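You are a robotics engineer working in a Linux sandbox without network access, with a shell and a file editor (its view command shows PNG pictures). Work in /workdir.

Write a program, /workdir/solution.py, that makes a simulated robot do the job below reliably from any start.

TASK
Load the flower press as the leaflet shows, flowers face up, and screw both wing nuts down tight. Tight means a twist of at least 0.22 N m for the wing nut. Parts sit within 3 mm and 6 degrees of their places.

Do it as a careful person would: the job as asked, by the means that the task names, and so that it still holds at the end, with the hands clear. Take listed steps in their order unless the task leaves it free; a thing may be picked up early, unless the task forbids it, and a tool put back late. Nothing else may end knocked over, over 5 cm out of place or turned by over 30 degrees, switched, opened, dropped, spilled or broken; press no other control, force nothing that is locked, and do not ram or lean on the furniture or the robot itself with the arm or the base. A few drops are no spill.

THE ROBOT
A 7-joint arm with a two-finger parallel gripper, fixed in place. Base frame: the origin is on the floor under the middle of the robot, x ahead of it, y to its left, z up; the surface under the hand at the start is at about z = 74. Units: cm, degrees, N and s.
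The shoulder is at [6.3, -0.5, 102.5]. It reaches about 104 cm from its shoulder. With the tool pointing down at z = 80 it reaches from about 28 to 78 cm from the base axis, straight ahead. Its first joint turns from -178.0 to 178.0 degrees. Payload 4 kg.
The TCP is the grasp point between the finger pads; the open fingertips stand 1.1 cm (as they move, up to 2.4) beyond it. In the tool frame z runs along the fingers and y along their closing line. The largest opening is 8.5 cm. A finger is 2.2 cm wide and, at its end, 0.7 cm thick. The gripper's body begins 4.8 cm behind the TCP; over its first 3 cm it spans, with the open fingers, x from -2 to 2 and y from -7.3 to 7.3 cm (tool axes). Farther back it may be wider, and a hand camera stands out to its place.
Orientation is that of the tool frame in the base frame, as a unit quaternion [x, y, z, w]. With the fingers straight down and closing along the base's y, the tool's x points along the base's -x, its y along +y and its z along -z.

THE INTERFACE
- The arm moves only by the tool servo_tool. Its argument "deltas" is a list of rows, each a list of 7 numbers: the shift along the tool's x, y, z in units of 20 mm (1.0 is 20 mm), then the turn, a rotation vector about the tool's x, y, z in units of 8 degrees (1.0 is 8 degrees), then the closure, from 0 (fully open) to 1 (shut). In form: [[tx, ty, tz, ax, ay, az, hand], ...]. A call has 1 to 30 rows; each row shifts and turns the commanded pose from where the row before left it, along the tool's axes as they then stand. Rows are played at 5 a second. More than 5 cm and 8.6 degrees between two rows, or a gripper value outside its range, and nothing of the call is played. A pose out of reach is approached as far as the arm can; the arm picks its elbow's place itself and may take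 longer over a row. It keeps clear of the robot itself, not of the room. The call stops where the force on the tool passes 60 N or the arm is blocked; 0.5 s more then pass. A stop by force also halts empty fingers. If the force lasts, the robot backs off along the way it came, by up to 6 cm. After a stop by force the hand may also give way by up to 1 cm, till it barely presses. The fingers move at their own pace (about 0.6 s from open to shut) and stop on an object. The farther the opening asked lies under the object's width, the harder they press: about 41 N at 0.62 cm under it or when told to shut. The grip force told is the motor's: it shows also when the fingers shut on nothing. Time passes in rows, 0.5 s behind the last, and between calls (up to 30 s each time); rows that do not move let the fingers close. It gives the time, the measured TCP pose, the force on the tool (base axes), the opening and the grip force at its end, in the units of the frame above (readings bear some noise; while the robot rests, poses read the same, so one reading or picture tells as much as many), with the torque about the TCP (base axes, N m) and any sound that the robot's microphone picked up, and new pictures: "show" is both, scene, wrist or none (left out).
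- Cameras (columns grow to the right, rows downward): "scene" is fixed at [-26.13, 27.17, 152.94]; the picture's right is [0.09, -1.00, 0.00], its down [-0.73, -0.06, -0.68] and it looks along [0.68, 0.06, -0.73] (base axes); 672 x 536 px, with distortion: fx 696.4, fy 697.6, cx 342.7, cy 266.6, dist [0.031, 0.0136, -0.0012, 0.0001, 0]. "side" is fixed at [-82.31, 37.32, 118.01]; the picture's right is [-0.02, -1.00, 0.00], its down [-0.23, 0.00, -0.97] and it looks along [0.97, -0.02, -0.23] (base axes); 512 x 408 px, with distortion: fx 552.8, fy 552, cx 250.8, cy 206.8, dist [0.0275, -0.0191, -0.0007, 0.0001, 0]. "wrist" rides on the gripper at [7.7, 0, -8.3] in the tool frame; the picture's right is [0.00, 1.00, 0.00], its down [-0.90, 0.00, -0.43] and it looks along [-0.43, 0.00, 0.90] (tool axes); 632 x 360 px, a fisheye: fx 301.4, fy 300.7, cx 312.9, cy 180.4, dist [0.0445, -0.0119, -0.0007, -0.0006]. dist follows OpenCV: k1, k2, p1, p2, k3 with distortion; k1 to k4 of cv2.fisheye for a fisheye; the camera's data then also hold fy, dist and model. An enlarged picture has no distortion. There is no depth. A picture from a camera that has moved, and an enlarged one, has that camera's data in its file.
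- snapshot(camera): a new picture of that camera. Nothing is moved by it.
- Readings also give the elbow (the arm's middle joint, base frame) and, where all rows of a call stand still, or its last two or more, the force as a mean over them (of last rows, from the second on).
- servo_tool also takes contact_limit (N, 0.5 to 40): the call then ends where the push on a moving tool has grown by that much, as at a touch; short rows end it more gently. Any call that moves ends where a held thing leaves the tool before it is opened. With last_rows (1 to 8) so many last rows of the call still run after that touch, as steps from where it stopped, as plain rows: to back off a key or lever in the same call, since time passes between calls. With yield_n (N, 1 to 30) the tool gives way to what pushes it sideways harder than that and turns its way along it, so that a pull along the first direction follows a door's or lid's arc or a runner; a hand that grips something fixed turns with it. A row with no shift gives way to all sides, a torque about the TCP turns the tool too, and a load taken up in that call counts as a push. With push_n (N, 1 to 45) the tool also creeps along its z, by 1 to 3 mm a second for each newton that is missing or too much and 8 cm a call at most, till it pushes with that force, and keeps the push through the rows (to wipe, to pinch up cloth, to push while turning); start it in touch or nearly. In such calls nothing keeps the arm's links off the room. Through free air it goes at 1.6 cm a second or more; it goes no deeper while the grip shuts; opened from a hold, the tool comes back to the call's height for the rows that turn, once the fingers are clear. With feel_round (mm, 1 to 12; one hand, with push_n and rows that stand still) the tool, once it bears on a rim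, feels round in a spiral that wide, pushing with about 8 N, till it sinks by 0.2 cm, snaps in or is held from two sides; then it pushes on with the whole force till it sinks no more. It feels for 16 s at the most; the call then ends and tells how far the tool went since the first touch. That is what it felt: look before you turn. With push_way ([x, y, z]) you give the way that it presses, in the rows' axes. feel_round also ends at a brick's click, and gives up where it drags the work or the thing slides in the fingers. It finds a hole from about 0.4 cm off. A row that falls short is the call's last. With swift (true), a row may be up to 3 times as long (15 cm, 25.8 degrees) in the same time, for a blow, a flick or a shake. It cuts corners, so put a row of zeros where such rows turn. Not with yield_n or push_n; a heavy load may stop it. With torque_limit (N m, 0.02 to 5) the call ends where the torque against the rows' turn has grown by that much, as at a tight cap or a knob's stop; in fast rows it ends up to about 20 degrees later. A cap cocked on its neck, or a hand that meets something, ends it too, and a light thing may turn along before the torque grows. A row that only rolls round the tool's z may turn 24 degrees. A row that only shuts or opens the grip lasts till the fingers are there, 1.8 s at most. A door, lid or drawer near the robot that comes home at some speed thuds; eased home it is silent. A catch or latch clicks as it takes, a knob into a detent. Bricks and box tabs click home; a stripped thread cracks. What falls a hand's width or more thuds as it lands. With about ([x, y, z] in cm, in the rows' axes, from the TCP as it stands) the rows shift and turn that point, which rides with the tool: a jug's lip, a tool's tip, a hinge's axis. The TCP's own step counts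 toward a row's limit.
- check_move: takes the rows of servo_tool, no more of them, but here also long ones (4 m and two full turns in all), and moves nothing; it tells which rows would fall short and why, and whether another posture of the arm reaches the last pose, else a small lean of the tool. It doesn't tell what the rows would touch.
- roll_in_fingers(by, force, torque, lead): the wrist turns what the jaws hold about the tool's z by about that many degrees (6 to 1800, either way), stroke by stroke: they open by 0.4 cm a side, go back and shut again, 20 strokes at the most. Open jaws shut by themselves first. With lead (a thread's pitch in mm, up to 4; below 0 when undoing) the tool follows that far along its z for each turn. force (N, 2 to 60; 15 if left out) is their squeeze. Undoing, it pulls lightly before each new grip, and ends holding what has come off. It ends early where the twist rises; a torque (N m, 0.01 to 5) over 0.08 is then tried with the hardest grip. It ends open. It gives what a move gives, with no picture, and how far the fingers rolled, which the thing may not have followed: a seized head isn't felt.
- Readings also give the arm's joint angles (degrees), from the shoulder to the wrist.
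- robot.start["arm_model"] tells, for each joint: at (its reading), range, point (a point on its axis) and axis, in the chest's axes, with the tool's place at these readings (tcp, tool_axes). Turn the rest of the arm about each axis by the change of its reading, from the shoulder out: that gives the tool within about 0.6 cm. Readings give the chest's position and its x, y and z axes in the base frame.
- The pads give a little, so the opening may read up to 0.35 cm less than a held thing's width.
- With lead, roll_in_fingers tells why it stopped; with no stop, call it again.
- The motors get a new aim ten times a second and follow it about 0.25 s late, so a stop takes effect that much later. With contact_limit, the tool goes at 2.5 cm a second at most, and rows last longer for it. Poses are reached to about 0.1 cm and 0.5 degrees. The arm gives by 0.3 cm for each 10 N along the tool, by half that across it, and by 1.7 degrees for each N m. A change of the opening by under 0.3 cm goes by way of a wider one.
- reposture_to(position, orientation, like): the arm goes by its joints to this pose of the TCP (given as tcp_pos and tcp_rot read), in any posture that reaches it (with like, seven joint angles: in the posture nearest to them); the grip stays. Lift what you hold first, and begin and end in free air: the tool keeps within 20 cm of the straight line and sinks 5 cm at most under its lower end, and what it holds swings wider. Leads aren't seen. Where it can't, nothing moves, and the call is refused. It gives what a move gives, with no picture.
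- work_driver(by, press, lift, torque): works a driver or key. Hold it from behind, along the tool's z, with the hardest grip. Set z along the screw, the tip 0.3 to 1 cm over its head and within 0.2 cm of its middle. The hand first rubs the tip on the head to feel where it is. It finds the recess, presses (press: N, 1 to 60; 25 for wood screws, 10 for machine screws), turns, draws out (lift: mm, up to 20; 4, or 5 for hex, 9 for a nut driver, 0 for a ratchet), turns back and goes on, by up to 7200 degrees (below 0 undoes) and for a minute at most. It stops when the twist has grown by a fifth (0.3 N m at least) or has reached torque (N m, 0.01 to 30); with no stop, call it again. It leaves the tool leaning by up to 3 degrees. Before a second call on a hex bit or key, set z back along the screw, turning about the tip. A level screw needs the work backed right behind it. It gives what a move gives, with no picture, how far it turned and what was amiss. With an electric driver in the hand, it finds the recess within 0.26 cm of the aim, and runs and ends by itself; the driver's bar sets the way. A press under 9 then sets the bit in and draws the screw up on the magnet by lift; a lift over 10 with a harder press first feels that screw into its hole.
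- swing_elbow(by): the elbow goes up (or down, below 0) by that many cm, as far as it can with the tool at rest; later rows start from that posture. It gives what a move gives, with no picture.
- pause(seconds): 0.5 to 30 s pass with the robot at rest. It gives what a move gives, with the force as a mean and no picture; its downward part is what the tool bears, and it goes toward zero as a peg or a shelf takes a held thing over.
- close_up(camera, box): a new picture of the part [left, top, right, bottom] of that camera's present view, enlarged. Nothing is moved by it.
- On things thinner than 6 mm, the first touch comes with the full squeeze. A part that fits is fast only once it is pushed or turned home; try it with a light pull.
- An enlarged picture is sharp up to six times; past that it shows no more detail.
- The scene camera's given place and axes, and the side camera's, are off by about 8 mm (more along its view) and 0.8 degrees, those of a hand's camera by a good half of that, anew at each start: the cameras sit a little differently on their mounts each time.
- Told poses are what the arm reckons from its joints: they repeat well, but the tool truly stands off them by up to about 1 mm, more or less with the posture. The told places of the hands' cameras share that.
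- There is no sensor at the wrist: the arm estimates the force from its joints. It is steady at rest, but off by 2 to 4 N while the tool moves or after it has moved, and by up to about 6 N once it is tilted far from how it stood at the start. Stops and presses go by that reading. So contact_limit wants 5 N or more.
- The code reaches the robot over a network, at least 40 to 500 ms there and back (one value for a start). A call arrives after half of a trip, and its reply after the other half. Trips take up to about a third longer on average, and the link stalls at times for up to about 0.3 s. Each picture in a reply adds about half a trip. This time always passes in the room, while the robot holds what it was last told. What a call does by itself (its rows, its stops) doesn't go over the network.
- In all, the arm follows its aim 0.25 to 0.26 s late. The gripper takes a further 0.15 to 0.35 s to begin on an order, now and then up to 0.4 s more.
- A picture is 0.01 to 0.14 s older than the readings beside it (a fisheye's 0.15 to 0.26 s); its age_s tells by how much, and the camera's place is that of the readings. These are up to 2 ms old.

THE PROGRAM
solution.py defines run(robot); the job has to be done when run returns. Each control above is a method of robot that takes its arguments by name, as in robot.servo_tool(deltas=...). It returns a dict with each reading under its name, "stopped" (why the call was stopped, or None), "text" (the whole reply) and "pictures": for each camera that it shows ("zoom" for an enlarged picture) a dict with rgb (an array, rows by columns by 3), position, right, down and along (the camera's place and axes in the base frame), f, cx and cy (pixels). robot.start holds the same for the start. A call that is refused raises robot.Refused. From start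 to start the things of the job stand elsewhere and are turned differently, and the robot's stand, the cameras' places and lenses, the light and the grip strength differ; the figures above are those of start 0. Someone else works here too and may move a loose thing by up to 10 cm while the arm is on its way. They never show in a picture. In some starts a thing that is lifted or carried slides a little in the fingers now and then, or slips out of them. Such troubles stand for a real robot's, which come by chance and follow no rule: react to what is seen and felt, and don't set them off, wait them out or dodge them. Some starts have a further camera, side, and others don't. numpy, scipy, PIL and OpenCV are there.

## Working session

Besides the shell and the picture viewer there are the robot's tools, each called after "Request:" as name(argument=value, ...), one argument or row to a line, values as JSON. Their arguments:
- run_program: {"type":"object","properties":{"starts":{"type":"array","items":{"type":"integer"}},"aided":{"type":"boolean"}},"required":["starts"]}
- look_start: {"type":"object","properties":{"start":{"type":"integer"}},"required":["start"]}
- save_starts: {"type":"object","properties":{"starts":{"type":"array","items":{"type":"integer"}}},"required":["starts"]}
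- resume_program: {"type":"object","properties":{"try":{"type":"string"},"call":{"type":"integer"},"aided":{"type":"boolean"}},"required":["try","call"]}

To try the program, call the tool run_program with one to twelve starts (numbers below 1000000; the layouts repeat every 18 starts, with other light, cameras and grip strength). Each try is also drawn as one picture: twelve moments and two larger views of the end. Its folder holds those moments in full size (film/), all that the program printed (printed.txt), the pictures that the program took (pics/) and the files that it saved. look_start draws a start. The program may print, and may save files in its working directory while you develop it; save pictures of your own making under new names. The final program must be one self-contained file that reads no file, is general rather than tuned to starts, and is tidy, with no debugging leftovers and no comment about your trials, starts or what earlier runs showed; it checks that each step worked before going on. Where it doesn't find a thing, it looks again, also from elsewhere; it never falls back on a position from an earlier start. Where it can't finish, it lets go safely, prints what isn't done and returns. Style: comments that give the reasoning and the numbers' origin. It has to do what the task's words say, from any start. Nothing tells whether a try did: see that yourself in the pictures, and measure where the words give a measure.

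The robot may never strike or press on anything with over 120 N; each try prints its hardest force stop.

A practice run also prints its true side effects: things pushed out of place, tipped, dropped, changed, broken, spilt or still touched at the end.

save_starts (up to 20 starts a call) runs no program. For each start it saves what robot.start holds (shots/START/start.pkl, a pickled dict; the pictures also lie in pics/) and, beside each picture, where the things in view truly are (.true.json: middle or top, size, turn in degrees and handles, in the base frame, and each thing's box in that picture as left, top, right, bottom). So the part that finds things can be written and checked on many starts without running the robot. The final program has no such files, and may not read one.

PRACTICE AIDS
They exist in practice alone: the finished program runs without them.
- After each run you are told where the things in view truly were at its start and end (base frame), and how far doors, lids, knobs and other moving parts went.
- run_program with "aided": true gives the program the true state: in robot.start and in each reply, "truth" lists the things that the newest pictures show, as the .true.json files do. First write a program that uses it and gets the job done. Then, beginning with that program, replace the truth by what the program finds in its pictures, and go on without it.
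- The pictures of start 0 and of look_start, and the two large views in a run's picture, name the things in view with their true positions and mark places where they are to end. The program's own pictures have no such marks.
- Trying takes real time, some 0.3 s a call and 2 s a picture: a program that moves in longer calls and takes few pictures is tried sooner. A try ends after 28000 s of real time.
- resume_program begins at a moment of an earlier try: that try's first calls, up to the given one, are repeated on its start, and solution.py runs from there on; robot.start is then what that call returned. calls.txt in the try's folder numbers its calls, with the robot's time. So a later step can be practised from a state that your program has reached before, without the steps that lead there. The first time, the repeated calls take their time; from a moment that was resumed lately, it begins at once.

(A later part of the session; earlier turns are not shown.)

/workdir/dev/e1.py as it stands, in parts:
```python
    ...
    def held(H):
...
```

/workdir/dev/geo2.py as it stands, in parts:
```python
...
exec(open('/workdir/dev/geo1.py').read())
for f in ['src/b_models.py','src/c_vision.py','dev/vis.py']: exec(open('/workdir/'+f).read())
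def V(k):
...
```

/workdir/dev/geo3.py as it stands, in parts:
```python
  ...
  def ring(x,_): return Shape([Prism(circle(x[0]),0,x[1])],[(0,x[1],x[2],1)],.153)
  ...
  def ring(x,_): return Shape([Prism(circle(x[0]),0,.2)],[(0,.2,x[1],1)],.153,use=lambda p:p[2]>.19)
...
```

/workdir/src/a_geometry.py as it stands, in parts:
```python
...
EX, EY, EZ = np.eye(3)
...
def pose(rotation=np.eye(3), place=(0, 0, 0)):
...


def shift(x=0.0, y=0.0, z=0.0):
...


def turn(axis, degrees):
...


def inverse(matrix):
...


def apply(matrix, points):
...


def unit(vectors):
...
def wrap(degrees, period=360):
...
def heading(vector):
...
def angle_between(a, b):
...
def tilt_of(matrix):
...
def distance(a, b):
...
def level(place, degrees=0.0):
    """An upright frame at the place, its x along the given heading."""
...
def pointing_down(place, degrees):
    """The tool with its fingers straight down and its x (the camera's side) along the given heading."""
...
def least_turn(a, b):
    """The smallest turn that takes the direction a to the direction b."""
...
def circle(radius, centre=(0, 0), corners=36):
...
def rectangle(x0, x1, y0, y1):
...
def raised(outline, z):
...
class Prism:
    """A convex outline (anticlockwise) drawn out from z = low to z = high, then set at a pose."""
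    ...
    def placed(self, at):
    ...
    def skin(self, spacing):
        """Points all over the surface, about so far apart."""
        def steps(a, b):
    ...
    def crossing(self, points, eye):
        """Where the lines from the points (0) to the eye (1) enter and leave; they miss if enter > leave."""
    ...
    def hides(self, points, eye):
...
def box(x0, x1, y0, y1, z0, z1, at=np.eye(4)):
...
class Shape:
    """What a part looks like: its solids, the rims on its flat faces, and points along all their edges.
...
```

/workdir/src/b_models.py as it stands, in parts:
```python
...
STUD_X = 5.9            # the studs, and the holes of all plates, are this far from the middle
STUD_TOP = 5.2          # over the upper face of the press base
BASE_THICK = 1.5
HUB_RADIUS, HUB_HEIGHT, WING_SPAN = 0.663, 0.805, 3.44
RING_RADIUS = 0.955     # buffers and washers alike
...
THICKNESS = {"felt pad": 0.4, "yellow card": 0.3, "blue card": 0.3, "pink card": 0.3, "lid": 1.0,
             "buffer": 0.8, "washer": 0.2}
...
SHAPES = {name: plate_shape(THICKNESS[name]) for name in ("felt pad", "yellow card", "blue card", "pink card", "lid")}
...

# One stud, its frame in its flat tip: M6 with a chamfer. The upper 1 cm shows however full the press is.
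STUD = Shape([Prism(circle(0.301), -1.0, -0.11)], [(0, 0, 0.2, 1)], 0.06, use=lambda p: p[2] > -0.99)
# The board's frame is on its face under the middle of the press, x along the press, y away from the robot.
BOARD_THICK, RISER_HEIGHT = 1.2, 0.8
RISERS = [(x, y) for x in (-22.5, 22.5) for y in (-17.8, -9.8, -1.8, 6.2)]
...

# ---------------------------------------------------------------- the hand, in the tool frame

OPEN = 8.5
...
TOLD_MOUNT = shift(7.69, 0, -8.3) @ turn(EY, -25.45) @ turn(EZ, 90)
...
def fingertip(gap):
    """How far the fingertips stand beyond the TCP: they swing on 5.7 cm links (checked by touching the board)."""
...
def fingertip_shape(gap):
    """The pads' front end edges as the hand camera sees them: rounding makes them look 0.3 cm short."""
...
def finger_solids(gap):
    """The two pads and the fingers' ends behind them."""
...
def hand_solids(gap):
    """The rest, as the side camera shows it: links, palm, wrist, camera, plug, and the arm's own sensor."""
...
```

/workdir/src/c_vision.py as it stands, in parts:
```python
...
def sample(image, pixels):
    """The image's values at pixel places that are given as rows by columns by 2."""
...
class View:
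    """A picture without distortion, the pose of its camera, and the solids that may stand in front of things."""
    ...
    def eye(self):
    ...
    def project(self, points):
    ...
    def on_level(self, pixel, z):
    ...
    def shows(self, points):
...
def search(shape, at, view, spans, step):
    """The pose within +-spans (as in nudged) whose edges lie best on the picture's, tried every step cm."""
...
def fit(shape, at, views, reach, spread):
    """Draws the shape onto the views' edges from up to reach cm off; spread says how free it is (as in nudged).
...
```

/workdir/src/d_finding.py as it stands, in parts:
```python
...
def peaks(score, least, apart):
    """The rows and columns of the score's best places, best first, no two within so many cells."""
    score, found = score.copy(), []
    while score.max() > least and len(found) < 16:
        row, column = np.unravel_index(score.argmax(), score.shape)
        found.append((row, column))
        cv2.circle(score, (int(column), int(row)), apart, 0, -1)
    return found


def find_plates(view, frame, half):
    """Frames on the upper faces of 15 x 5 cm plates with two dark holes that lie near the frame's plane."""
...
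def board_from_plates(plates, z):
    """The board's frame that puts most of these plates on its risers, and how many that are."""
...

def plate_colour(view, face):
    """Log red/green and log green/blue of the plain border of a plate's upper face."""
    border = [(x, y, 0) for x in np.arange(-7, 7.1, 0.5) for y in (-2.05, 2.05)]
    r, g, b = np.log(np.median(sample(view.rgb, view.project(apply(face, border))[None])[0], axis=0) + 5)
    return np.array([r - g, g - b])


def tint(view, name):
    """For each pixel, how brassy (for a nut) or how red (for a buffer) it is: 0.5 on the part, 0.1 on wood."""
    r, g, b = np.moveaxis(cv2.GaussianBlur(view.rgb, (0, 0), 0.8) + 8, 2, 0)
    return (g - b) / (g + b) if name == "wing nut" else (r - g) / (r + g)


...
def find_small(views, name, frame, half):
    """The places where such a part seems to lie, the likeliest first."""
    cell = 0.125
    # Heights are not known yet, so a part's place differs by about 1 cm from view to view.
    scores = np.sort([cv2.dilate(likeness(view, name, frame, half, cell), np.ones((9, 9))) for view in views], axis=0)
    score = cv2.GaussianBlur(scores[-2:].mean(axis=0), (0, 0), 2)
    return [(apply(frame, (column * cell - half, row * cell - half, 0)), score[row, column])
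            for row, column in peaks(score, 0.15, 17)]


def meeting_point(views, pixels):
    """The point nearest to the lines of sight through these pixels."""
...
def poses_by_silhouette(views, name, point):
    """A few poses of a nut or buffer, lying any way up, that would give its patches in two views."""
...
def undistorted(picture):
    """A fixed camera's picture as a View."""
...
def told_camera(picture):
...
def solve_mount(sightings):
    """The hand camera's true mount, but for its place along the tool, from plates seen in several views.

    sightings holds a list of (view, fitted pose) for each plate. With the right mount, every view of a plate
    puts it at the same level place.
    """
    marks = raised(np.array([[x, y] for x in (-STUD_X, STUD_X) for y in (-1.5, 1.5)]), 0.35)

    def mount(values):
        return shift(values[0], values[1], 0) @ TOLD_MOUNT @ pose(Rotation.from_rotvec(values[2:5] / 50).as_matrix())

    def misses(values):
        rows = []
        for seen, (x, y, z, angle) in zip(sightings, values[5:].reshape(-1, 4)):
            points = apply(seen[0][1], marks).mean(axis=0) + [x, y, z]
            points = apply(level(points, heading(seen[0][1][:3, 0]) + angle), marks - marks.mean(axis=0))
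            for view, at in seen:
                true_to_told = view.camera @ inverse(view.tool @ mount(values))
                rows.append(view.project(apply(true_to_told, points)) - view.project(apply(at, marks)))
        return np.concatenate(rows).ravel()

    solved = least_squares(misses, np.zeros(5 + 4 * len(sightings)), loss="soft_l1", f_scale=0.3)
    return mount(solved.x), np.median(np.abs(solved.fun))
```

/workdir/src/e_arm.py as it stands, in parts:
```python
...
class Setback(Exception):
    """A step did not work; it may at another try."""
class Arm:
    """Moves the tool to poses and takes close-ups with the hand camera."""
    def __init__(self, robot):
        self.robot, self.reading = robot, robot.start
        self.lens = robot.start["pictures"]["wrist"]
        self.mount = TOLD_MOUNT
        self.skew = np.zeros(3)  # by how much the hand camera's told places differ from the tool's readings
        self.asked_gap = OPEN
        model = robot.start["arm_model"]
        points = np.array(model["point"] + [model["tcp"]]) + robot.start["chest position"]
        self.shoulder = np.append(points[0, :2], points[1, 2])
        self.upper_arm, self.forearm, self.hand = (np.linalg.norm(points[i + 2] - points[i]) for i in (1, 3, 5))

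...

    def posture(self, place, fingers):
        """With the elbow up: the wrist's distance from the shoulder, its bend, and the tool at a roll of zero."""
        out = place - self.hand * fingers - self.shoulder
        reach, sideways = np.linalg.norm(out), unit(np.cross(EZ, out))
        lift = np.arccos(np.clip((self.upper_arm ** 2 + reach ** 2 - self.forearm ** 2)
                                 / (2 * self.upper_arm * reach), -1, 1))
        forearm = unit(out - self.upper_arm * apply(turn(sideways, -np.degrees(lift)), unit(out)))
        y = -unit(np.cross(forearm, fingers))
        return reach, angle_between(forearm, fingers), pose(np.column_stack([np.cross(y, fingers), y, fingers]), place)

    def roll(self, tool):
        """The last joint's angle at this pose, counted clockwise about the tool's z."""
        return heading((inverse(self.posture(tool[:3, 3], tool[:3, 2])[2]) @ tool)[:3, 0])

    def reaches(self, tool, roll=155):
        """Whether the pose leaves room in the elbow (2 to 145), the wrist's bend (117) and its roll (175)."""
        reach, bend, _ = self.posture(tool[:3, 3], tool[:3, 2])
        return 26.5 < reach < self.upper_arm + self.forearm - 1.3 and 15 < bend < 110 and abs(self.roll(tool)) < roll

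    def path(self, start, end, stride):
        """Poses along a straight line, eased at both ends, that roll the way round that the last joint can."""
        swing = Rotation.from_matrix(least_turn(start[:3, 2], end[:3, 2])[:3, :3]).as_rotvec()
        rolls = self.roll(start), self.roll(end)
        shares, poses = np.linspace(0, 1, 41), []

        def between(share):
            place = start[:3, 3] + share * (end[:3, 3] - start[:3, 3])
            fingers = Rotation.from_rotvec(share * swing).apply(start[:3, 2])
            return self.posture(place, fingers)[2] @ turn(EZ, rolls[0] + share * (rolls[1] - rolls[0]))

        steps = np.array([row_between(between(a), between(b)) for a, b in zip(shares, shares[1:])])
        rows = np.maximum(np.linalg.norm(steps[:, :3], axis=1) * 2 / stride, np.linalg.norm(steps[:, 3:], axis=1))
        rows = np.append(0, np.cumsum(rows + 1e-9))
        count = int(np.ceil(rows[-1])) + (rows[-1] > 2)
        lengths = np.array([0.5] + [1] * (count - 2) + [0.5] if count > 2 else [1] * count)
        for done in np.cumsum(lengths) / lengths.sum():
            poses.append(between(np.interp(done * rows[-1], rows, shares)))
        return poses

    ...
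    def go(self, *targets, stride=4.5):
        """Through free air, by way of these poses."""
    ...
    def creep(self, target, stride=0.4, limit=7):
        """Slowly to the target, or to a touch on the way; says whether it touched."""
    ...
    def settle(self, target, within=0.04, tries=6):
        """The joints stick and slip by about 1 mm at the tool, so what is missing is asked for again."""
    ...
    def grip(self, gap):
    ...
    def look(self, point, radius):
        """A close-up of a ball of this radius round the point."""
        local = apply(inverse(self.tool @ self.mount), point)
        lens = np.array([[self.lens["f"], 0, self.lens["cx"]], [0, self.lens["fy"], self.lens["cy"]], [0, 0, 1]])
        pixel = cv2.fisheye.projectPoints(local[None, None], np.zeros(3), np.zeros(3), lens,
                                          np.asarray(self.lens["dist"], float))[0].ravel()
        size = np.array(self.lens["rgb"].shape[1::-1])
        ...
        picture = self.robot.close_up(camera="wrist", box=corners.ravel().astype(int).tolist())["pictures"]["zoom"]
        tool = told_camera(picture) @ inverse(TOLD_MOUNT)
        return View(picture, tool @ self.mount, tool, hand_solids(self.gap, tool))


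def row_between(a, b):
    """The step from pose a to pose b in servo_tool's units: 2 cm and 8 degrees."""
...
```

View /workdir/tmp/m.png

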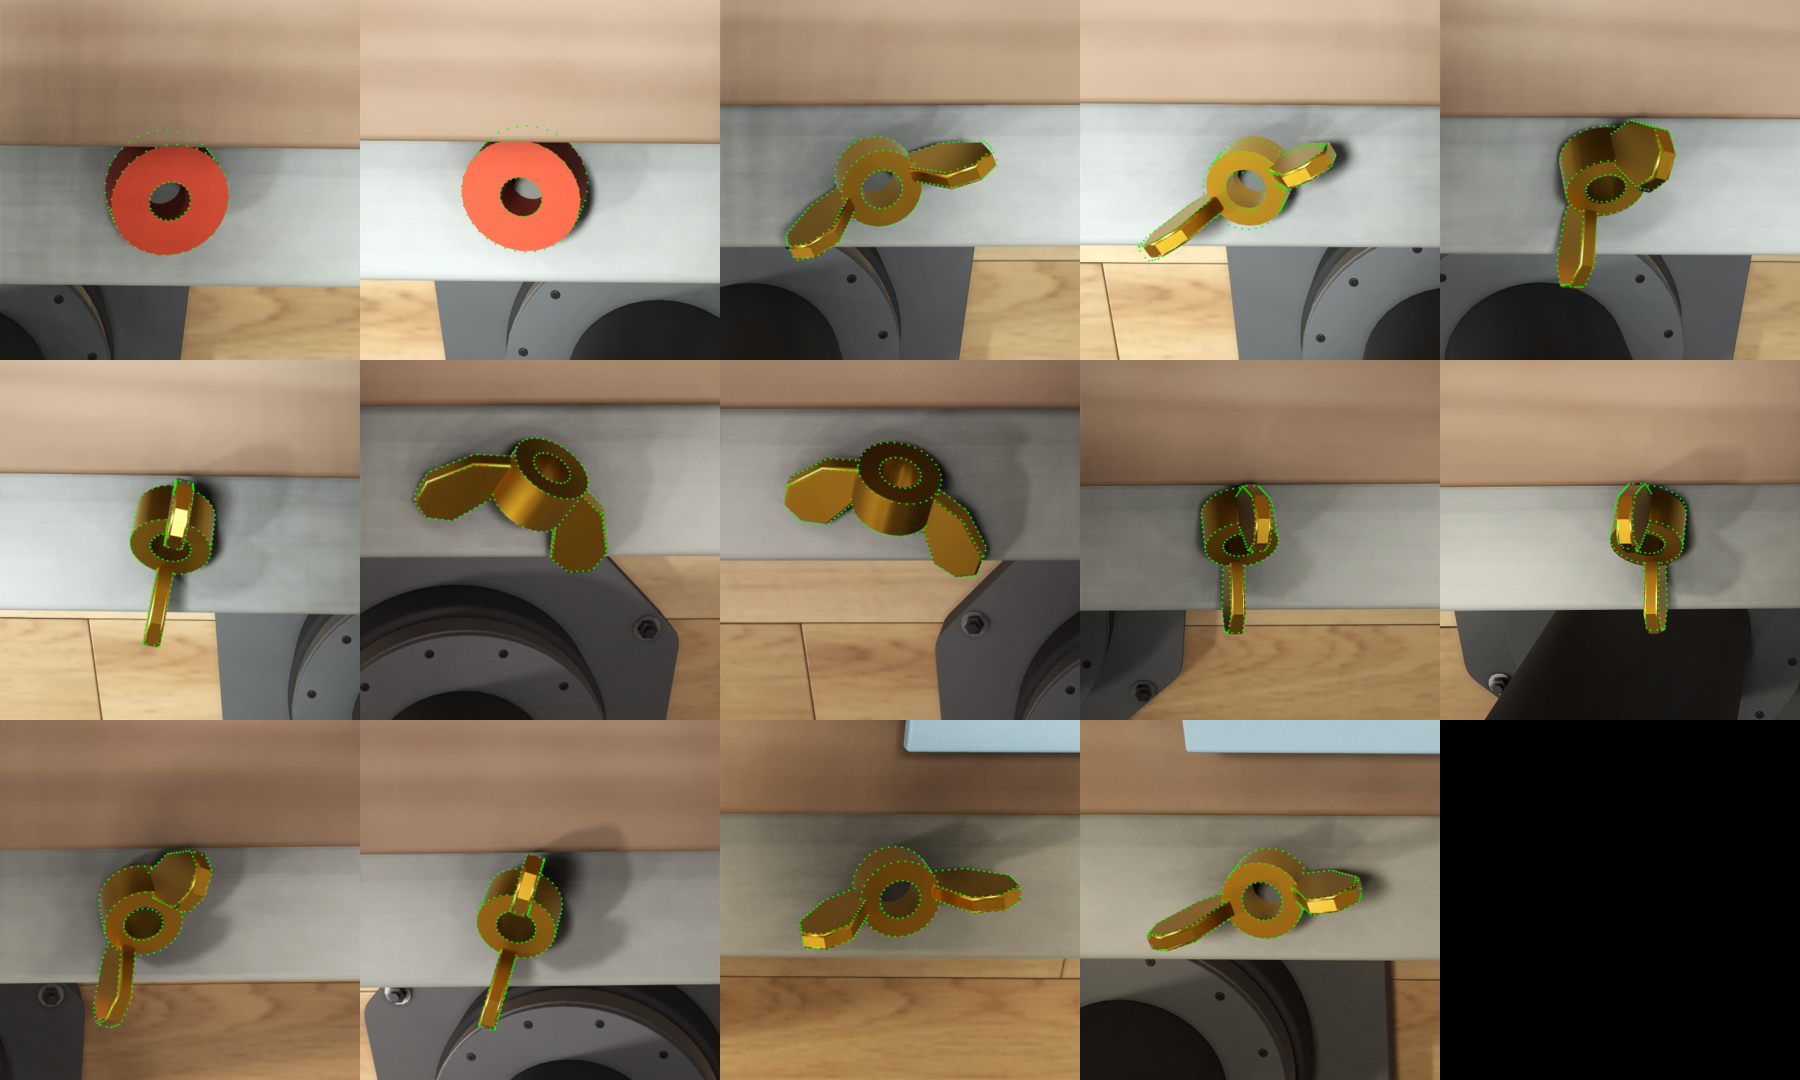

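```bash
cd /workdir; python3 - <<'E'
p='src/d_finding.py'; s=open(p).read()
s=s.replace('''    score, found = score.copy(), []
''','''    score, found = score * (score >= cv2.dilate(score, np.ones((5, 5)))), []
''')
s=s.replace('''    return [(apply(frame, (column * cell - half, row * cell - half, 0)), score[row, column])
            for row, column in peaks(score, 0.15, 17)]''','''    return [apply(frame, (column * cell - half, row * cell - half, 0)) for row, column in peaks(score, 0.19, 18)]''')
a=s.index('def plate_colour'); b=s.index('def tint')
s=s[:a]+'''def plate_looks(view, face):
    """Of a plate's upper face: log brightness, log red/green, log green/blue, and how much pattern it bears."""
    def logs(xs, ys):
        points = raised(np.array(list(itertools.product(xs, ys))), 0)
        return np.log(sample(view.rgb, view.project(apply(face, points))[None])[0] + 5)

    r, g, b = np.median(logs(np.arange(-7, 7.1, 0.5), (-2.05, 2.05)), axis=0)
    middle = logs(np.arange(-4, 4.1, 0.2), np.arange(-1.4, 1.5, 0.2))
    off_colour = np.linalg.norm(np.diff(middle) - [g - r, b - g], axis=1) > 0.15
    return np.array([(r + g + b) / 3, r - g, g - b, min(off_colour.mean(), 0.1)])


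def sight_plates(views, frames, half):
    """For each plate that the views show near these planes: a list of (view, pose of its upper face, looks)."""
    plates = []
    for view, frame in itertools.product(views, frames):
        for face in find_plates(view, frame, half):
            fits = []
            for name in ("felt pad", "lid"):
                at = search(SHAPES[name], face @ shift(z=-THICKNESS[name]), view, [0.3, 0.3, 0.9, 0, 0, 3], 0.15)
                at, share = fit(SHAPES[name], at, [view], 0.25, [1, 1, 1, 5, 5, 5])
                fits.append((share, at @ shift(z=THICKNESS[name])))
                if share < 0.35:
                    break
            share, face = max(fits, key=lambda entry: entry[0])
            if share > 0.65 and view.shows(apply(face, raised(rectangle(-6, 6, -2, 2), 0))).all():
                face = face if face[:3, 0] @ frames[0][:3, 0] > 0 else face @ turn(EZ, 180)
                same = [seen for seen in plates if distance(seen[0][1], face) < 2.5]
                if not same:
                    plates.append([(view, face, plate_looks(view, face))])
                elif same[0][-1][0] is not view:
                    same[0].append((view, face, plate_looks(view, face)))
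    return plates


'''+s[b:]
s=s.replace('''    sightings holds a list of (view, fitted pose) for each plate. With the right mount, every view of a plate
    puts it at the same level place.
    """
    marks = raised(np.array([[x, y] for x in (-STUD_X, STUD_X) for y in (-1.5, 1.5)]), 0.35)
''','''    sightings are those of sight_plates. With the right mount, every view of a plate puts it at one level place.
    """
    marks = raised(rectangle(-STUD_X, STUD_X, -1.5, 1.5), 0)
''').replace('''            points = apply(seen[0][1], marks).mean(axis=0) + [x, y, z]
            points = apply(level(points, heading(seen[0][1][:3, 0]) + angle), marks - marks.mean(axis=0))
            for view, at in seen:''','''            points = apply(level(seen[0][1][:3, 3] + [x, y, z], heading(seen[0][1][:3, 0]) + angle), marks)
            for view, at, _ in seen:''')
open(p,'w').write(s)

p='src/b_models.py'; s=open(p).read()
a=s.index('# One stud'); b=s.index('# ---------------------------------------------------------------- the hand')
s=s[:a]+'''PLATES = ("felt pad", "yellow card", "blue card", "pink card", "lid")
# Log red/green and log green/blue, both less the grey felt's, and the share of the face that has a pattern.
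LOOKS = {"felt pad": (0, 0, 0), "yellow card": (0.07, 0.45, 0.1), "blue card": (-0.2, -0.12, 0.1),
         "pink card": (0.17, -0.03, 0.1), "lid": (0.08, 0.16, 0.05)}


def stud_shape(places):
    """Studs in the press's frame: M6, chamfered to a 4 mm flat. Their upper 1 cm shows over a full stack."""
    return Shape([Prism(circle(0.301, (x, 0)), STUD_TOP - 1, STUD_TOP - 0.11) for x in places],
                 [(x, STUD_TOP, 0.2, 1) for x in places], 0.06, use=lambda p: p[2] > STUD_TOP - 0.99)


STUDS, STUD = stud_shape((-STUD_X, STUD_X)), stud_shape((0,))
PRESS = [box(-7.5, 7.5, -2.5, 2.5, 0, BASE_THICK)] + [Prism(circle(0.3, (x, 0), 8), 0, STUD_TOP) for x in (-STUD_X, STUD_X)]

# The board's frame is on its face under the middle of the press, x along the press, y away from the robot.
BOARD_THICK, RISER_HEIGHT = 1.2, 0.8
RISERS = [(x, y) for x in (-22.5, 22.5) for y in (-17.8, -9.8, -1.8, 6.2)]
LEAFLET = box(-21.4, 21.4, 0, 0.3, 0, 31, shift(y=12.4) @ turn(EX, -25))
BOARD = [box(-35, 35, -21.5, 31.5, -BOARD_THICK, 0), LEAFLET,
         box(-5.2, 5.2, -3.4, 3.4, 0, 0.7), box(-8.3, 8.3, -1.6, 1.6, 0, 0.7),              # the fences round the press
         *[box(x - 6, x + 6, y - 1.7, y + 1.7, 0, RISER_HEIGHT) for x, y in RISERS],
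         *[Prism(circle(0.65, (x, -9.5), 8), 0, 1.05) for x in (-2.8, 2.8)],                # the washers' posts
         *[Prism(circle(0.3, (side * x, y), 8), 0, 0.45) for x, y in ((4.6, -16.6), (8.6, -9.6)) for side in (-1, 1)]]


'''+s[b:]
s=s.replace('''STUD_TOP = 5.2          # over the upper face of the press base
BASE_THICK = 1.5
''','''STUD_TOP, BASE_THICK = 6.7, 1.5
''')
open(p,'w').write(s)

p='src/e_arm.py'; s=open(p).read()
a=s.index('    def posture'); b=s.index('    def path')
s=s[:a]+'''    def posture(self, place, fingers):
        """With the elbow up: the tool's pose when the wrist is not rolled, and the forearm's axes."""
        out = place - self.hand * fingers - self.shoulder
        reach, sideways = np.linalg.norm(out), unit(np.cross(EZ, out))
        lift = np.arccos(np.clip((self.upper_arm ** 2 + reach ** 2 - self.forearm ** 2)
                                 / (2 * self.upper_arm * reach), -1, 1))
        along = unit(out - self.upper_arm * apply(turn(sideways, -np.degrees(lift)), unit(out)))
        forearm = pose(np.column_stack([np.cross(along, sideways), -sideways, along]))
        return shift(*place) @ least_turn(along, fingers) @ forearm, forearm

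    def roll(self, tool):
        """What the wrist's two rolling joints make together at this pose, clockwise about the tool's z."""
        return heading((inverse(self.posture(tool[:3, 3], tool[:3, 2])[0]) @ tool)[:3, 0])

    def drawn_in(self, tool):
        """The pose, shifted on the level as far as the elbow needs: it sets the wrist 24.3 to 73.5 cm out."""
        out = tool[:3, 3] - self.hand * tool[:3, 2] - self.shoulder
        limits = np.sqrt(np.maximum(np.array([25.6, self.upper_arm + self.forearm - 1.3]) ** 2 - out[2] ** 2, 18 ** 2))
        return shift(*unit(out[:2]) * np.clip(np.linalg.norm(out[:2]), *limits) - out[:2]) @ tool

    def reaches(self, tool, roll=150):
        """Whether the pose leaves room in the elbow, in the wrist's bend (up to 117) and in its roll (175)."""
        if distance(self.drawn_in(tool), tool) > 1e-6:
            return False
        fingers = tool[:3, 2] @ self.posture(tool[:3, 3], tool[:3, 2])[1][:3, :3]
        bend, both = angle_between(fingers, EZ), self.roll(tool)
        first = wrap(heading(fingers), 180) if bend > 10 else 0  # the first of the two sets the way of the bend
        return bend < 108 and abs(both) < roll and abs(both - first) < roll

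'''+s[b:]
s=s.replace('''            return self.posture(place, fingers)[2] @ turn(EZ, rolls[0] + share * (rolls[1] - rolls[0]))''',
'''            tool = self.posture(place, fingers)[0] @ turn(EZ, rolls[0] + share * (rolls[1] - rolls[0]))
            return self.drawn_in(tool) if 0.001 < share < 0.999 and distance(start, end) > 6 else tool''')
s=s.replace('''        shares, poses = np.linspace(0, 1, 41), []''','''        shares, poses = np.linspace(0, 1, 21), []''')
s=s.replace('''        self.mount = TOLD_MOUNT
''','''        self.mount, self.white = TOLD_MOUNT, np.ones(3)
''')
a=s.index('        tool = told_camera(picture) @ inverse(TOLD_MOUNT)'); b=s.index('def row_between')
s=s[:a]+'''        return self.view(picture)

    def view(self, picture):
        """A close-up as a View, with the camera's mount and colour cast as they are known by now."""
        tool = told_camera(picture) @ inverse(TOLD_MOUNT)
        view = View({**picture, "rgb": picture["rgb"] / self.white}, tool @ self.mount, tool,
                    [solid.placed(tool) for solid in finger_solids(self.gap) + hand_solids(self.gap)[:4]])
        view.picture = picture
        return view


'''+s[b:]
open(p,'w').write(s)
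E
cat > src/f_planning.py <<'E'


# ---------------------------------------------------------------- keeping clear, and choosing a grasp

class Part:
    def __init__(self, name, at):
        self.name, self.at, self.shape = name, at, SHAPES[name]

    @property
    def middle(self):
        return apply(self.at, self.shape.middle)

    @property
    def solids(self):
        return [solid.placed(self.at) for solid in self.shape.solids]


@functools.lru_cache(maxsize=None)
def hand_points(*gaps):
    """Points on the fingers' ends (close together) and on the rest of the hand, at each of these openings."""
    return (np.vstack([solid.skin(0.25) for gap in gaps for solid in finger_solids(gap)]),
            np.vstack([solid.skin(1.2) for solid in hand_solids(max(gaps)) + hand_solids(min(gaps))[:2]]))


class Ground:
    """How high things stand over each millimetre of the board and of the table round it."""
    CELL, HALF = 0.1, 50

    def __init__(self, board, solids):
        self.to_board, self.maps = inverse(board), {}
        self.heights = np.full((round(2 * self.HALF / self.CELL) + 1,) * 2, -BOARD_THICK, np.float32)
        for solid in solids:
            solid = solid.placed(self.to_board)
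            (left, right), (top, bottom) = self.cells(np.array([solid.corners.min(axis=0), solid.corners.max(axis=0)]))
            columns, rows = np.meshgrid(np.arange(left, right + 1), np.arange(top, bottom + 1))
            feet = raised(np.column_stack([columns.ravel(), rows.ravel()]) * self.CELL - self.HALF, 0)
            enter, leave = solid.crossing(feet, feet + EZ)
            self.heights[rows, columns] = np.maximum(self.heights[rows, columns],
                                                     np.where(enter < leave, leave, -np.inf).reshape(rows.shape))

    def cells(self, points):
        return np.clip(np.rint((points[:, :2] + self.HALF) / self.CELL).astype(int), 0, len(self.heights) - 1).T

    def lift(self, at, points, berth):
        """How far the points, set at this pose, must rise to be over all that stands within berth cm of them."""
        if berth not in self.maps:
            size = 2 * round(berth / self.CELL) + 1
            self.maps[berth] = cv2.dilate(self.heights, cv2.getStructuringElement(cv2.MORPH_ELLIPSE, (size, size)))
        points = apply(self.to_board @ at, points)
        columns, rows = self.cells(points)
        return float((self.maps[berth][rows, columns] - points[:, 2]).max())

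    def hand_lift(self, tool, *gaps):
        """The fingers' ends may come within 1 mm of things; the rest of the hand, less well known, within 8."""
        fingers, rest = hand_points(*gaps)
        return max(self.lift(tool, fingers, 0.1), self.lift(tool, rest, 0.8) + 0.4)


class Hold:
    """A part in the hand: its pose in the tool frame, its width there, and the opening that frees it."""

    def __init__(self, name, at, width, opening):
        self.name, self.at, self.width, self.opening, self.shape = name, at, width, opening, SHAPES[name]

    def tool(self, at):
        """The tool's pose that puts the part at this one."""
        return at @ inverse(self.at)

    def lift(self, ground, at):
        return ground.hand_lift(self.tool(at), self.width, self.opening)

    def resting(self, lean):
        """The part's attitude when it is set upright but for so many degrees, by which the hand leans less."""
        return turn(unit(np.cross(self.at[2, :3], -EZ)), lean)

    def lean_left(self):
        """The least tilt at which the part gets near a flat surface before the hand does; None if it would topple.

        A nut falls back on its foot from 45 degrees, and a ring from 67; the limits leave 20 degrees of that.
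        """
        fingers, rest = hand_points(self.width, self.opening)
        for lean in range(0, 25 if self.name == "wing nut" else 49, 8):
            tool, foot = self.tool(self.resting(lean)), apply(self.resting(lean), self.shape.corners)[:, 2].min()
            if min(apply(tool, fingers)[:, 2].min(), apply(tool, rest)[:, 2].min() - 0.9) > foot - self.drop:
                return lean
        return None

    @property
    def drop(self):
        """From how high the part may be let go: a nut must not bounce over."""
        return 0.3 if self.name == "wing nut" else 0.7


def jaws(name):
    """The ways to take a part, in its frame.

    Each is (closing direction, width, where the pads bear: that line's middle and half its height, how far the
    fingertips should pass that middle, a cost).
    """
    if name == "wing nut":
        return [(EY, 2 * HUB_RADIUS, 0.4 * EZ, 0.4, 0.25, 0), (EX, WING_SPAN, 1.35 * EZ, 0.24, 0.8, 0.9)]
    half = THICKNESS[name] / 2
    if name in PLATES:  # taking it off its middle, or askew, brings a far plate within reach
        return [(apply(turn(EX, skew), EY), 5.0, x * EX + half * EZ, half, half + 0.4, abs(x) / 6 + abs(skew) / 8)
                for x in (0, -1.5, 1.5, -3, 3) for skew in (0, -4, 4, -8, 8, -12, 12)]
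    ways = [(apply(turn(EZ, angle), EX), 2 * RING_RADIUS, half * EZ, half, 0.3 if name == "buffer" else 0.35, 0)
            for angle in range(0, 180, 15)]
    return ways + [(EZ, 2 * half, half * EZ, 0, 0.55, 1.5)]


def attitudes(part, closing):
    """Tool axes that close along this direction of the part: square to the part, and leaning in steps."""
    for y in (part.at[:3, :3] @ closing, -part.at[:3, :3] @ closing):
        if abs(y[2]) < 0.65:
            down, square = (unit(way - (way @ y) * y) for way in (-EZ, -part.at[:3, 2]))
            for z in [square] * (square @ down > 0.4) + [apply(turn(y, lean), down) for lean in range(-56, 57, 7)]:
                yield pose(np.column_stack([np.cross(y, z), y, z]))


def choose_grasp(part, arm, ground, next_step):
    """The best Hold on the part that the arm reaches and that keeps the hand clear.

    next_step(hold) tells what it costs to go on from that hold; it is never below 0.
    """
    options = []
    for closing, width, middle, half, depth, cost in jaws(part.name):
        for attitude in attitudes(part, closing):
            tool = shift(*apply(part.at, middle)) @ attitude
            if arm.reaches(tool @ shift(z=-2)):
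                cost_here = (cost + (angle_between(tool[:3, 2], -EZ) / 45) ** 2 + (arm.roll(tool) / 300) ** 2
                             + angle_between(tool[:3, 2], -part.at[:3, 2]) / 200
                             + angle_between(tool[:3, 0], arm.tool[:3, 0]) / 1000)
                options.append((cost_here, tool, width, np.outer(np.linspace(-half, half, 5), part.at[:3, 2]), depth))
    best, best_cost = None, np.inf
    for cost, centred, width, line, depth in sorted(options, key=lambda option: option[0]):
        if cost >= best_cost:
            break
        line, shifts = line @ centred[:3, :3], []
        for aside, deep, spare in itertools.product((0, -0.35, 0.35, -0.7, 0.7), np.arange(depth, -0.2, -0.05), (1.1, 0.6)):
            # How well the pads cover the line: a point of it counts in full from 3 mm inside their edge.
            cover = np.clip(np.minimum(deep - line[:, 2], 1.1 - np.abs(line[:, 0] + aside)) / 0.3, 0, 1).mean()
            if cover > 0.15:
                shifts.append((2 * (1 - cover) + abs(aside) + (depth - deep) + (spare < 1) / 2, aside, deep, spare))
        for extra, aside, deep, spare in sorted(shifts):
            if cost + extra >= best_cost:
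                break
            tool, gaps = centred @ shift(-aside, 0, deep - fingertip(width)), (width, width + spare)
            if ground.hand_lift(tool, *gaps) > -0.02:
                continue
            if arm.reaches(tool) and ground.hand_lift(tool @ shift(z=-3), *gaps) < 0:
                hold = Hold(part.name, inverse(tool) @ part.at, *gaps)
                if hold.at[2, 2] > 0 and part.name in ("buffer", "washer"):  # either face of a ring may be its top
                    part_flipped = shift(z=THICKNESS[part.name]) @ turn(EX, 180)
                    hold.at = hold.at @ part_flipped
                total = cost + extra + next_step(hold)
                if total < best_cost:
                    best, best_cost = (hold, tool), total
            break
    if best is None:
        raise Setback(f"no room to take the {part.name}")
    return best
E
cat > src/g_job.py <<'E'


# ---------------------------------------------------------------- the job

# The leaflet's steps 2 to 12, as (part, its place along the press).
STEPS = [(name, 0) for name in ("felt pad", "yellow card", "felt pad", "blue card", "felt pad", "pink card",
                                "felt pad", "lid")]
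STEPS += [(name, x) for name in ("buffer", "washer", "wing nut") for x in (-STUD_X, STUD_X)]
# Hand camera views that cover the board, as the tool's x, y and heading on it, 23 cm up. Each column of
# risers is seen with three headings and from four places, which the camera's calibration needs.
SURVEY = [(-17, -6, 180), (-19, -9, 90), (-11, -6, 0), (17, -6, 0), (19, -9, 90), (11, -6, 180), (0, -7, 90)]
TRIES = 7


class Job:
    def __init__(self, robot):
        self.robot, self.arm = robot, Arm(robot)
        self.board = self.press = self.held = None
        self.loose, self.fitted = [], []

    # ------------------------------------------------------------ getting about

    def solids(self, without=None):
        return ([solid.placed(self.board) for solid in BOARD] + [solid.placed(self.press) for solid in PRESS]
                + [solid for part in self.loose + self.fitted if part is not without for solid in part.solids])

    def ground(self, without=None):
        return Ground(self.board, self.solids(without))

    def travel(self, target):
        """To the target in a straight line if that keeps 2 cm off everything, else up, across and down."""
        arm, ground = self.arm, self.ground()
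        points = np.vstack([hand_points(round(arm.gap, 1))[0][::8], hand_points(round(arm.gap, 1))[1]] + [
            apply(self.held.at, solid.skin(1)) for solid in (self.held.shape.solids if self.held else [])])
        lifts = [(tool[2, 3], ground.lift(tool, points, 2) + 1.5) for tool in arm.path(arm.tool, target, 1.5)]
        height = max([z + lift for z, lift in lifts if lift > 0], default=0)
        over = [arm.drawn_in(shift(z=height - end[2, 3]) @ end) for end in (arm.tool, target) if end[2, 3] < height]
        arm.go(*over, target, stride=3 if self.held else 4.5)

    def look(self, point, radius, without=None):
        """A close-up that knows what else may hide the things round the point."""
        view = self.arm.look(point, radius)
        line = np.linspace(point, view.eye, 12)
        view.screens += [solid.placed(shift(z=-0.1)) for solid in self.solids(without)
                         if (line @ solid.normals.T - solid.offsets).max(axis=1).min() < radius]
        return view

    def views_of(self, point, radius, without=None, attempt=0):
        """Two close-ups of a ball round the point, from 7 cm apart; a later attempt takes them from elsewhere."""
        arm, ground, solids = self.arm, self.ground(), self.solids(without)
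        outward = unit(np.cross(point - arm.shoulder, EZ))
        ball = point + raised(circle(1, corners=6), 0.2)
        options = []
        for lean, way in itertools.product((0, 12, 24, 36), range(0, 360, 30)):
            centred = shift(*point) @ turn(outward, lean) @ pointing_down((0, 0, 0), heading(self.board[:3, 0]) + way)
            pair = [centred @ shift(-3.5, y, -5 - radius) for y in (-3.5, 3.5)]
            if all(arm.reaches(tool, 135) and ground.hand_lift(tool, OPEN) < -1 for tool in pair):
                hidden = sum(solid.hides(ball, (tool @ arm.mount)[:3, 3]).mean() for tool in pair for solid in solids)
                options.append((lean / 12 + 4 * hidden + angle_between(centred[:3, 0], arm.tool[:3, 0]) / 120, pair))
        if not options:
            raise Setback("a place is out of the hand camera's reach")
        views = []
        for tool in sorted(options, key=lambda option: option[0])[3 * attempt % len(options)][1]:
            self.travel(tool)
            views.append(self.look(point, radius, without))
        return views

    # ------------------------------------------------------------ finding things

    def find_board(self):
        """Roughly, from the plates that a fixed camera shows; if need be with the arm out of its way."""
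        pictures = self.robot.start["pictures"]
        for aside in (-25, 50, None):
            for camera in [name for name in ("scene", "side") if name in pictures]:
                view = undistorted(pictures[camera])
                z = TABLE_TOP + BOARD_THICK
                middle = view.on_level(view.centre, z + 1.1) if camera == "scene" else (*self.arm.tool[:2, 3], z + 1.1)
                plates = find_plates(view, level(middle), 55)
                board, count = board_from_plates(plates, z) if plates else (None, 0)
                if count >= 4:
                    self.board = self.press = board
                    return
            if aside:
                self.arm.go(turn(EZ, aside) @ self.arm.tool)
                pictures = {"scene": self.robot.snapshot(camera="scene")["pictures"]["scene"]}
        raise Setback("the board with the press is not in sight")

    def wide_views(self, attempt=0):
        """The board from above; a later attempt sees it from other places."""
        self.arm.grip(OPEN)
        places = SURVEY if apply(inverse(self.board), self.arm.tool[:3, 3])[0] < 0 else SURVEY[::-1]
        dx, dy = [(0, 0), (4, -5), (-4, -3)][attempt % 3]
        views = []
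        for x, y, way in places:
            self.travel(self.arm.drawn_in(self.board @ pointing_down((x + dx, y + dy, 23), way)))
            views.append(self.arm.look(apply(self.arm.tool, (0, 0, 22)), 30))
        return views

    def calibrate(self, attempt):
        """Finds the hand camera's true mount and colour cast and the board's exact place; returns the views."""
        arm = self.arm
        views = self.wide_views(attempt)
        arm.skew = views[-1].tool[:3, 3] - arm.reading["tcp_pos"]
        plates = [seen for seen in self.plates_in(views) if len(seen) > 1]
        if len(plates) < 5:
            raise Setback("too few plates are in sight")
        mount, miss = solve_mount(plates)
        if miss > 0.6:
            raise Setback("the hand camera's views do not agree")
        # Turning the hand cannot tell the camera's place along the tool, but the fingertips in the picture do.
        arm.mount = mount
        arm.grip(6.0)
        view = arm.look(apply(arm.tool, (1, 0, 1)), 5)
        view.screens = []
        at, share = fit(fingertip_shape(arm.gap), view.tool, [view], 0.8, [0, 0, 1, 0, 0, 0])
        if share < 0.5:
            raise Setback("the fingertips do not show clearly")
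        arm.grip(OPEN)
        arm.mount = inverse(at) @ view.tool @ mount
        # Half of the plates are grey felt, and the others' colours lie to both sides of that.
        red, blue = np.median([self.looks(seen)[:2] for seen in plates], axis=0)
        arm.white = arm.white * np.exp([red, 0, -blue])
        return [arm.view(view.picture) for view in views]

    def plates_in(self, views, heights=(1.1,)):
        """The sightings of all loose plates."""
        frames = [self.board @ shift(0, -5, z) for z in heights]
        return [seen for seen in sight_plates(views, frames, 40)
                if np.linalg.norm((inverse(self.press) @ seen[0][1])[:2, 3]) > 2]

    @staticmethod
    def looks(seen):
        """A plate's colours in its darkest view, as glare bleaches them, and its pattern."""
        return np.append(min((looks for _, _, looks in seen), key=lambda looks: looks[0])[1:3],
                         np.mean([looks[3] for _, _, looks in seen]))

    def wanted(self, names):
        """One entry for each part with one of these names that is not in the press yet."""
        return [name for name, _ in STEPS[len(self.fitted):] if name in names]

    def note_plates(self, views):
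        plates, names = self.plates_in(views), self.wanted(PLATES)
        self.loose = [part for part in self.loose if part.name not in PLATES]
        if plates and names:
            unlike = np.array([[np.linalg.norm(self.looks(seen) - LOOKS[name]) for name in names] for seen in plates])
            for row, column in zip(*linear_sum_assignment(unlike ** 2)):
                name, seen = names[column], plates[row]
                at, share = fit(SHAPES[name], seen[0][1] @ shift(z=-THICKNESS[name]), [view for view, _, _ in seen],
                                0.4, [1, 1, 1, 5, 5, 5])
                if share > 0.55 and unlike[row, column] < 0.25:
                    self.loose.append(Part(name, at))

    def note_small(self, views, name, attempt):
        self.loose = [part for part in self.loose if part.name != name]
        missing = len(self.wanted([name]))
        places = [place for place in find_small(views, name, self.board @ shift(0, -5, 0.6), 40)
                  if np.abs(apply(inverse(self.press), place)[:2] / (9, 4)).max() > 1 or not self.fitted]
        for place in places[:missing + 2]:
            if missing:
                try:
                    part = self.inspect(name, place, attempt)
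                except Setback:
                    continue
                if all(np.linalg.norm(part.middle - other.middle) > 0.5 for other in self.loose + self.fitted):
                    self.loose.append(part)
                    missing -= 1

    def inspect(self, name, place, attempt=0):
        """The small part that lies near this place, with its exact pose."""
        shape = SHAPES[name]
        views = self.views_of(place, 3.5, attempt=attempt)
        if name == "washer":
            rings = [search(shape, level(place), view, [1.2, 1.2, 0, 0, 0, 0], 0.06) for view in views]
            middle = meeting_point(views, [view.project(ring[:3, 3] + 0.2 * EZ) for view, ring in zip(views, rings)])
            guesses = [(level(middle - 0.2 * EZ), 0)]
        else:
            guesses = poses_by_silhouette(views, name, place)
        fits = [(*fit(shape, at, views, 0.2, [1, 1, 1, 20, 20, 20 * (name == "wing nut")]), overlap)
                for at, overlap in guesses]
        at, share, _ = max(fits, key=lambda entry: entry[1] + entry[2])
        if share < 0.5:
            raise Setback(f"the {name} does not show clearly")
        if name != "wing nut":  # a ring has no heading of its own: its x is laid level
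            at = at if at[2, 2] > 0 else at @ shift(z=THICKNESS[name]) @ turn(EX, 180)
            x = np.cross(EZ, at[:3, 2]) if tilt_of(at) > 5 else self.board[:3, 0]
            at = at @ turn(EZ, heading(x @ at[:3, :3]))
        return Part(name, at)

    def survey(self, names, attempt):
        views = self.wide_views(attempt)
        if set(names) & set(PLATES):
            self.note_plates(views)
        for name in names:
            if name not in PLATES:
                self.note_small(views, name, attempt)

    def prepare(self, attempt):
        views = self.calibrate(attempt)
        self.note_plates(views)
        z = np.median([part.at[2, 3] for part in self.loose]) - RISER_HEIGHT
        board, count = board_from_plates([part.at for part in self.loose], z)
        if count < 4:
            raise Setback("the plates do not lie as the board holds them")
        self.board = self.press = board
        self.find_studs(attempt)
        for name in ("buffer", "washer", "wing nut"):
            self.note_small(views, name, attempt)

    def find_studs(self, attempt):
        views = self.views_of(apply(self.press, (0, 0, STUD_TOP - 2)), 8.5, attempt=attempt)
        for view in views:
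            view.screens = view.screens[:8]
        at = search(STUDS, self.press, views[0], [0.4, 0.4, 0, 0, 0, 2], 0.06)
        at, share = fit(STUDS, at, views, 0.12, [1, 1, 0.3, 0, 0, 5])
        if share < 0.5:
            raise Setback("the studs do not show clearly")
        self.press = at

    # ------------------------------------------------------------ moving a part

    def seat(self, x):
        """Where the next part comes to rest at this place along the press."""
        under = [part for part, (_, place) in zip(self.fitted, STEPS) if place in (0, x)]
        return self.press @ shift(x, 0, BASE_THICK + sum(THICKNESS[part.name] for part in under))

    def release_pose(self, hold, seat, ground):
        """The pose at which the held part is let go on the studs, or None if the hand cannot bring it there.

        A nut is set on the stud's tip. Other parts go down till the fingertips are just over the stack.
        """
        arm, tip = self.arm, self.press[2, 3] + STUD_TOP
        if hold.name == "wing nut":
            if angle_between(hold.at[:3, 2], -EZ) > 8:
                return None
            at = shift(z=tip - seat[2, 3]) @ seat
            return at @ turn(EZ, arm.roll(hold.tool(at)) - FIRST_ROLL)
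        options = [seat] if hold.name in PLATES else [seat @ turn(EZ, way) for way in range(0, 360, 20)]
        for at in sorted(options, key=lambda at: angle_between(hold.tool(at)[:3, 0], arm.tool[:3, 0])):
            at = shift(z=max(0.0, hold.lift(ground, at)) + 0.1) @ at
            if at[2, 3] < tip - 0.3 and all(arm.reaches(shift(z=z) @ hold.tool(at), 140) for z in (0, 6)):
                return at
        return None

    def take(self, part, seat):
        arm, ground = self.arm, self.ground(without=part)
        # The part's own height is known better than the board's, so what it lies on is set to meet it.
        sunk = ground.lift(part.at, part.shape.corners, 0)
        if abs(sunk) < 0.2:
            ground.to_board = shift(z=sunk) @ ground.to_board

        def next_step(hold):
            if self.release_pose(hold, seat, ground) is not None:
                return 0
            lean = hold.lean_left()
            return 6 if lean is None else 1.5 + lean / 16

        hold, tool = choose_grasp(part, arm, ground, next_step)
        arm.grip(hold.opening)
        self.travel(tool @ shift(z=-3))
        view = self.look(part.middle, part.shape.radius + 1, without=part)
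        at, share = fit(part.shape, part.at, [view], 0.2, [1, 1, 0.02, 0, 0, 5 * (part.name not in RINGS)])
        if share < SEEN:
            raise Setback(f"the {part.name} is no longer where it was")
        tool, part.at = at @ inverse(part.at) @ tool, at
        if arm.creep(tool @ shift(z=-0.15)):
            raise Setback(f"the fingers met something on the way to the {part.name}")
        arm.settle(tool)
        arm.grip(hold.width - SQUEEZE[part.name])
        if arm.reading["grip_force"] < 2 or abs(arm.gap - hold.width) > 0.5:
            raise Setback(f"the fingers did not close on the {part.name}")
        error = inverse(arm.tool) @ tool
        hold.at = shift(error[0, 3], 0, error[2, 3]) @ hold.at
        self.loose.remove(part)
        self.held = hold
        arm.go(shift(z=3) @ arm.tool, stride=1)

    def look_in_hand(self):
        """Finds the held part anew, as it may have slid between the pads; returns the view."""
        hold, plate = self.held, self.held.name in PLATES
        at = self.arm.tool @ hold.at
        view = self.arm.look(apply(at, hold.shape.middle) - (0 if plate else 0.8 * EZ), 9 if plate else 3.2)
        closing = np.abs(hold.at[1, :3]).round()
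        spread = [1, 1, 1, *20 * closing + 4] * np.append(np.ones(5), hold.name not in RINGS)
        found, share = fit(hold.shape, at, [view], 0.2, spread)
        if share < SEEN:
            wide = search(hold.shape, at, view, [*1.5 * (1 - closing), *(12 if plate else 30) * closing], 0.15 if plate else 0.1)
            found, share = max([(found, share), fit(hold.shape, wide, [view], 0.2, spread)], key=lambda entry: entry[1])
        if share < SEEN - 0.1:
            raise Setback(f"the {hold.name} does not show in the hand")
        hold.at = inverse(view.tool) @ found
        return view

    def thread_on(self, x):
        """Brings the held part down over the stud or studs; says whether the hand could hold it that way."""
        arm, hold, plate = self.arm, self.held, self.held.name in PLATES
        for _ in range(4):
            end = self.release_pose(hold, self.seat(x), self.ground())
            if end is None:
                return False

            def tool_at(height):
                """The tool's pose that has the part's underside so far over the studs' tips."""
                return hold.tool(shift(z=self.press[2, 3] + STUD_TOP + height - end[2, 3]) @ end)

            # From 2.2 cm up, the camera sees a stud's tip past a small part.
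            self.travel(tool_at(2.2))
            view = self.look_in_hand()
            if not plate:
                stud, share = fit(STUD, self.press @ shift(x), [view], 0.15, [1, 1, 0, 0, 0, 0])
                if share > 0.5:
                    self.press = stud @ shift(-x)
            end = self.release_pose(hold, self.seat(x), self.ground())
            if end is None:
                return False
            arm.go(tool_at(0.35), stride=1)
            arm.settle(tool_at(0.3))
            if hold.name == "wing nut":
                return True
            # A part that misses a stud is stopped by it, or gives way in the fingers.
            before, depth = hold.at, max(-1.0, end[2, 3] - self.press[2, 3] - STUD_TOP)
            if not arm.creep(tool_at(depth), stride=0.25):
                self.look_in_hand()
                if np.linalg.norm(apply(hold.at, hold.shape.corners) - apply(before, hold.shape.corners), axis=1).max() < 0.35:
                    hold.at = before
                    if depth == -1.0:
                        arm.creep(hold.tool(end))
                    return True
            arm.go(shift(z=2.5) @ arm.tool, stride=1)
            if plate:
                self.look_in_hand()
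        raise Setback(f"the {hold.name} does not go onto the studs")

    def let_go(self, rise=3):
        """Opens and rises; returns the part as it was left."""
        hold, self.held = self.held, None
        part = Part(hold.name, self.arm.tool @ hold.at)
        self.arm.grip(hold.opening)
        self.arm.go(shift(z=rise) @ self.arm.tool, stride=1.5)
        return part

    def lay_down(self):
        """Sets the held part on a free place, upright if the hand can turn it so far, to take it anew."""
        arm, hold, ground = self.arm, self.held, self.ground()
        if hold.name in PLATES:
            places = [(self.board @ shift(x, y, RISER_HEIGHT), [np.eye(4)]) for x, y in RISERS]
        else:
            lean = hold.lean_left()
            if lean is None:
                # It stays as it hangs under upright fingers, closing toward the robot: the hand can then lean
                # along the board, where it has the most room.
                ways = [pointing_down((0, 0, 0), way) @ pose(hold.at[:3, :3]) for way in (0, 180)]
            else:
                ways = [turn(EZ, way) @ hold.resting(lean) for way in range(0, 360, 30)]
            places = [(self.board @ shift(x, y), ways) for x in range(-12, 13, 2) for y in range(-18, 3, 2)]
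        room = hold.shape.corners * (1, 1, 0) if hold.name in PLATES else np.zeros((1, 3))
        options = []
        for place, ways in places:
            if ground.lift(place, room, 0.8 if hold.name in PLATES else 2.8) < 0.1:
                for way in ways:
                    at = place @ shift(z=0.05 - apply(way, hold.shape.corners)[:, 2].min()) @ way
                    rise, tool = max(0.0, hold.lift(ground, at)), hold.tool(at)
                    if rise < hold.drop + 0.1 and arm.reaches(tool, 135) and arm.reaches(shift(z=6) @ tool, 135):
                        cost = distance(place, self.board @ shift(y=-13)) / 20 + abs(arm.roll(tool)) / 150 + 3 * rise
                        options.append((cost, shift(z=rise) @ tool))
        if not options:
            raise Setback(f"no free place for the {hold.name}")
        tool = min(options, key=lambda option: option[0])[1]
        self.travel(shift(z=2) @ tool)
        if not arm.creep(tool):
            arm.settle(tool)
        return self.let_go()

    def check_seated(self, name, x):
        """Looks at the press from over the part just let go, and notes it as fitted if it lies on its seat."""
        arm, shape = self.arm, SHAPES[name]
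        arm.grip(OPEN)
        plate = name in PLATES
        over = pointing_down(apply(self.press, (x, 0, STUD_TOP + 7)), heading(arm.tool[:3, 0]))
        self.travel(over @ shift(-2))
        view = arm.look(apply(self.press, (x, 0, STUD_TOP - 2)), 9 if plate else 3)
        if plate:
            press, share = fit(STUDS, self.press, [view], 0.15, [1, 1, 0, 0, 0, 5])
            if share > 0.5:
                self.press = press
        at, share = fit(shape, self.seat(x), [view], 0.15, [1, 1, 0.3, 1, 1, 5 * plate])
        if share < 0.4 or distance(at, self.seat(x)) > 0.25:
            raise Setback(f"the {name} does not lie on its seat")
        self.fitted.append(Part(name, self.seat(x)))

    def fit_next(self):
        name, x = STEPS[len(self.fitted)]
        parts = [part for part in self.loose if part.name == name]
        if not parts:
            raise Setback(f"no {name} is in sight")
        part = min(parts, key=lambda part: np.linalg.norm(part.middle - self.seat(x)[:3, 3]) + tilt_of(part.at))
        for _ in range(4):
            self.take(part, self.seat(x))
            if self.thread_on(x):
                break
            part = self.lay_down()
            if name not in PLATES:
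                self.arm.grip(OPEN)
                part = self.inspect(name, part.middle)
            self.loose.append(part)
        else:
            raise Setback(f"the {name} cannot be held as it goes on")
        if name == "wing nut":
            self.screw_down(x)
        else:
            self.let_go()
            self.check_seated(name, x)
E
python3 - <<'E'
p='/workdir/src/b_models.py'; s=open(p).read()
s=s.replace('''BOARD_THICK, RISER_HEIGHT = 1.2, 0.8''','''TABLE_TOP, BOARD_THICK, RISER_HEIGHT = 74.0, 1.2, 0.8''')
s=s.replace('''PLATES = ("felt pad", "yellow card", "blue card", "pink card", "lid")
''','''PLATES, RINGS = ("felt pad", "yellow card", "blue card", "pink card", "lid"), ("buffer", "washer")
''')
open(p,'w').write(s)
p='/workdir/src/g_job.py'; s=open(p).read()
s=s.replace('''TRIES = 7
''','''TRIES = 7
SEEN = 0.6
FIRST_ROLL = -155
SQUEEZE = {"felt pad": 0.25, "yellow card": 0.2, "blue card": 0.2, "pink card": 0.2, "lid": 0.3, "buffer": 0.25,
           "washer": 0.3, "wing nut": 0.45}
''')
open(p,'w').write(s)
E
```

```text
(no output)
```

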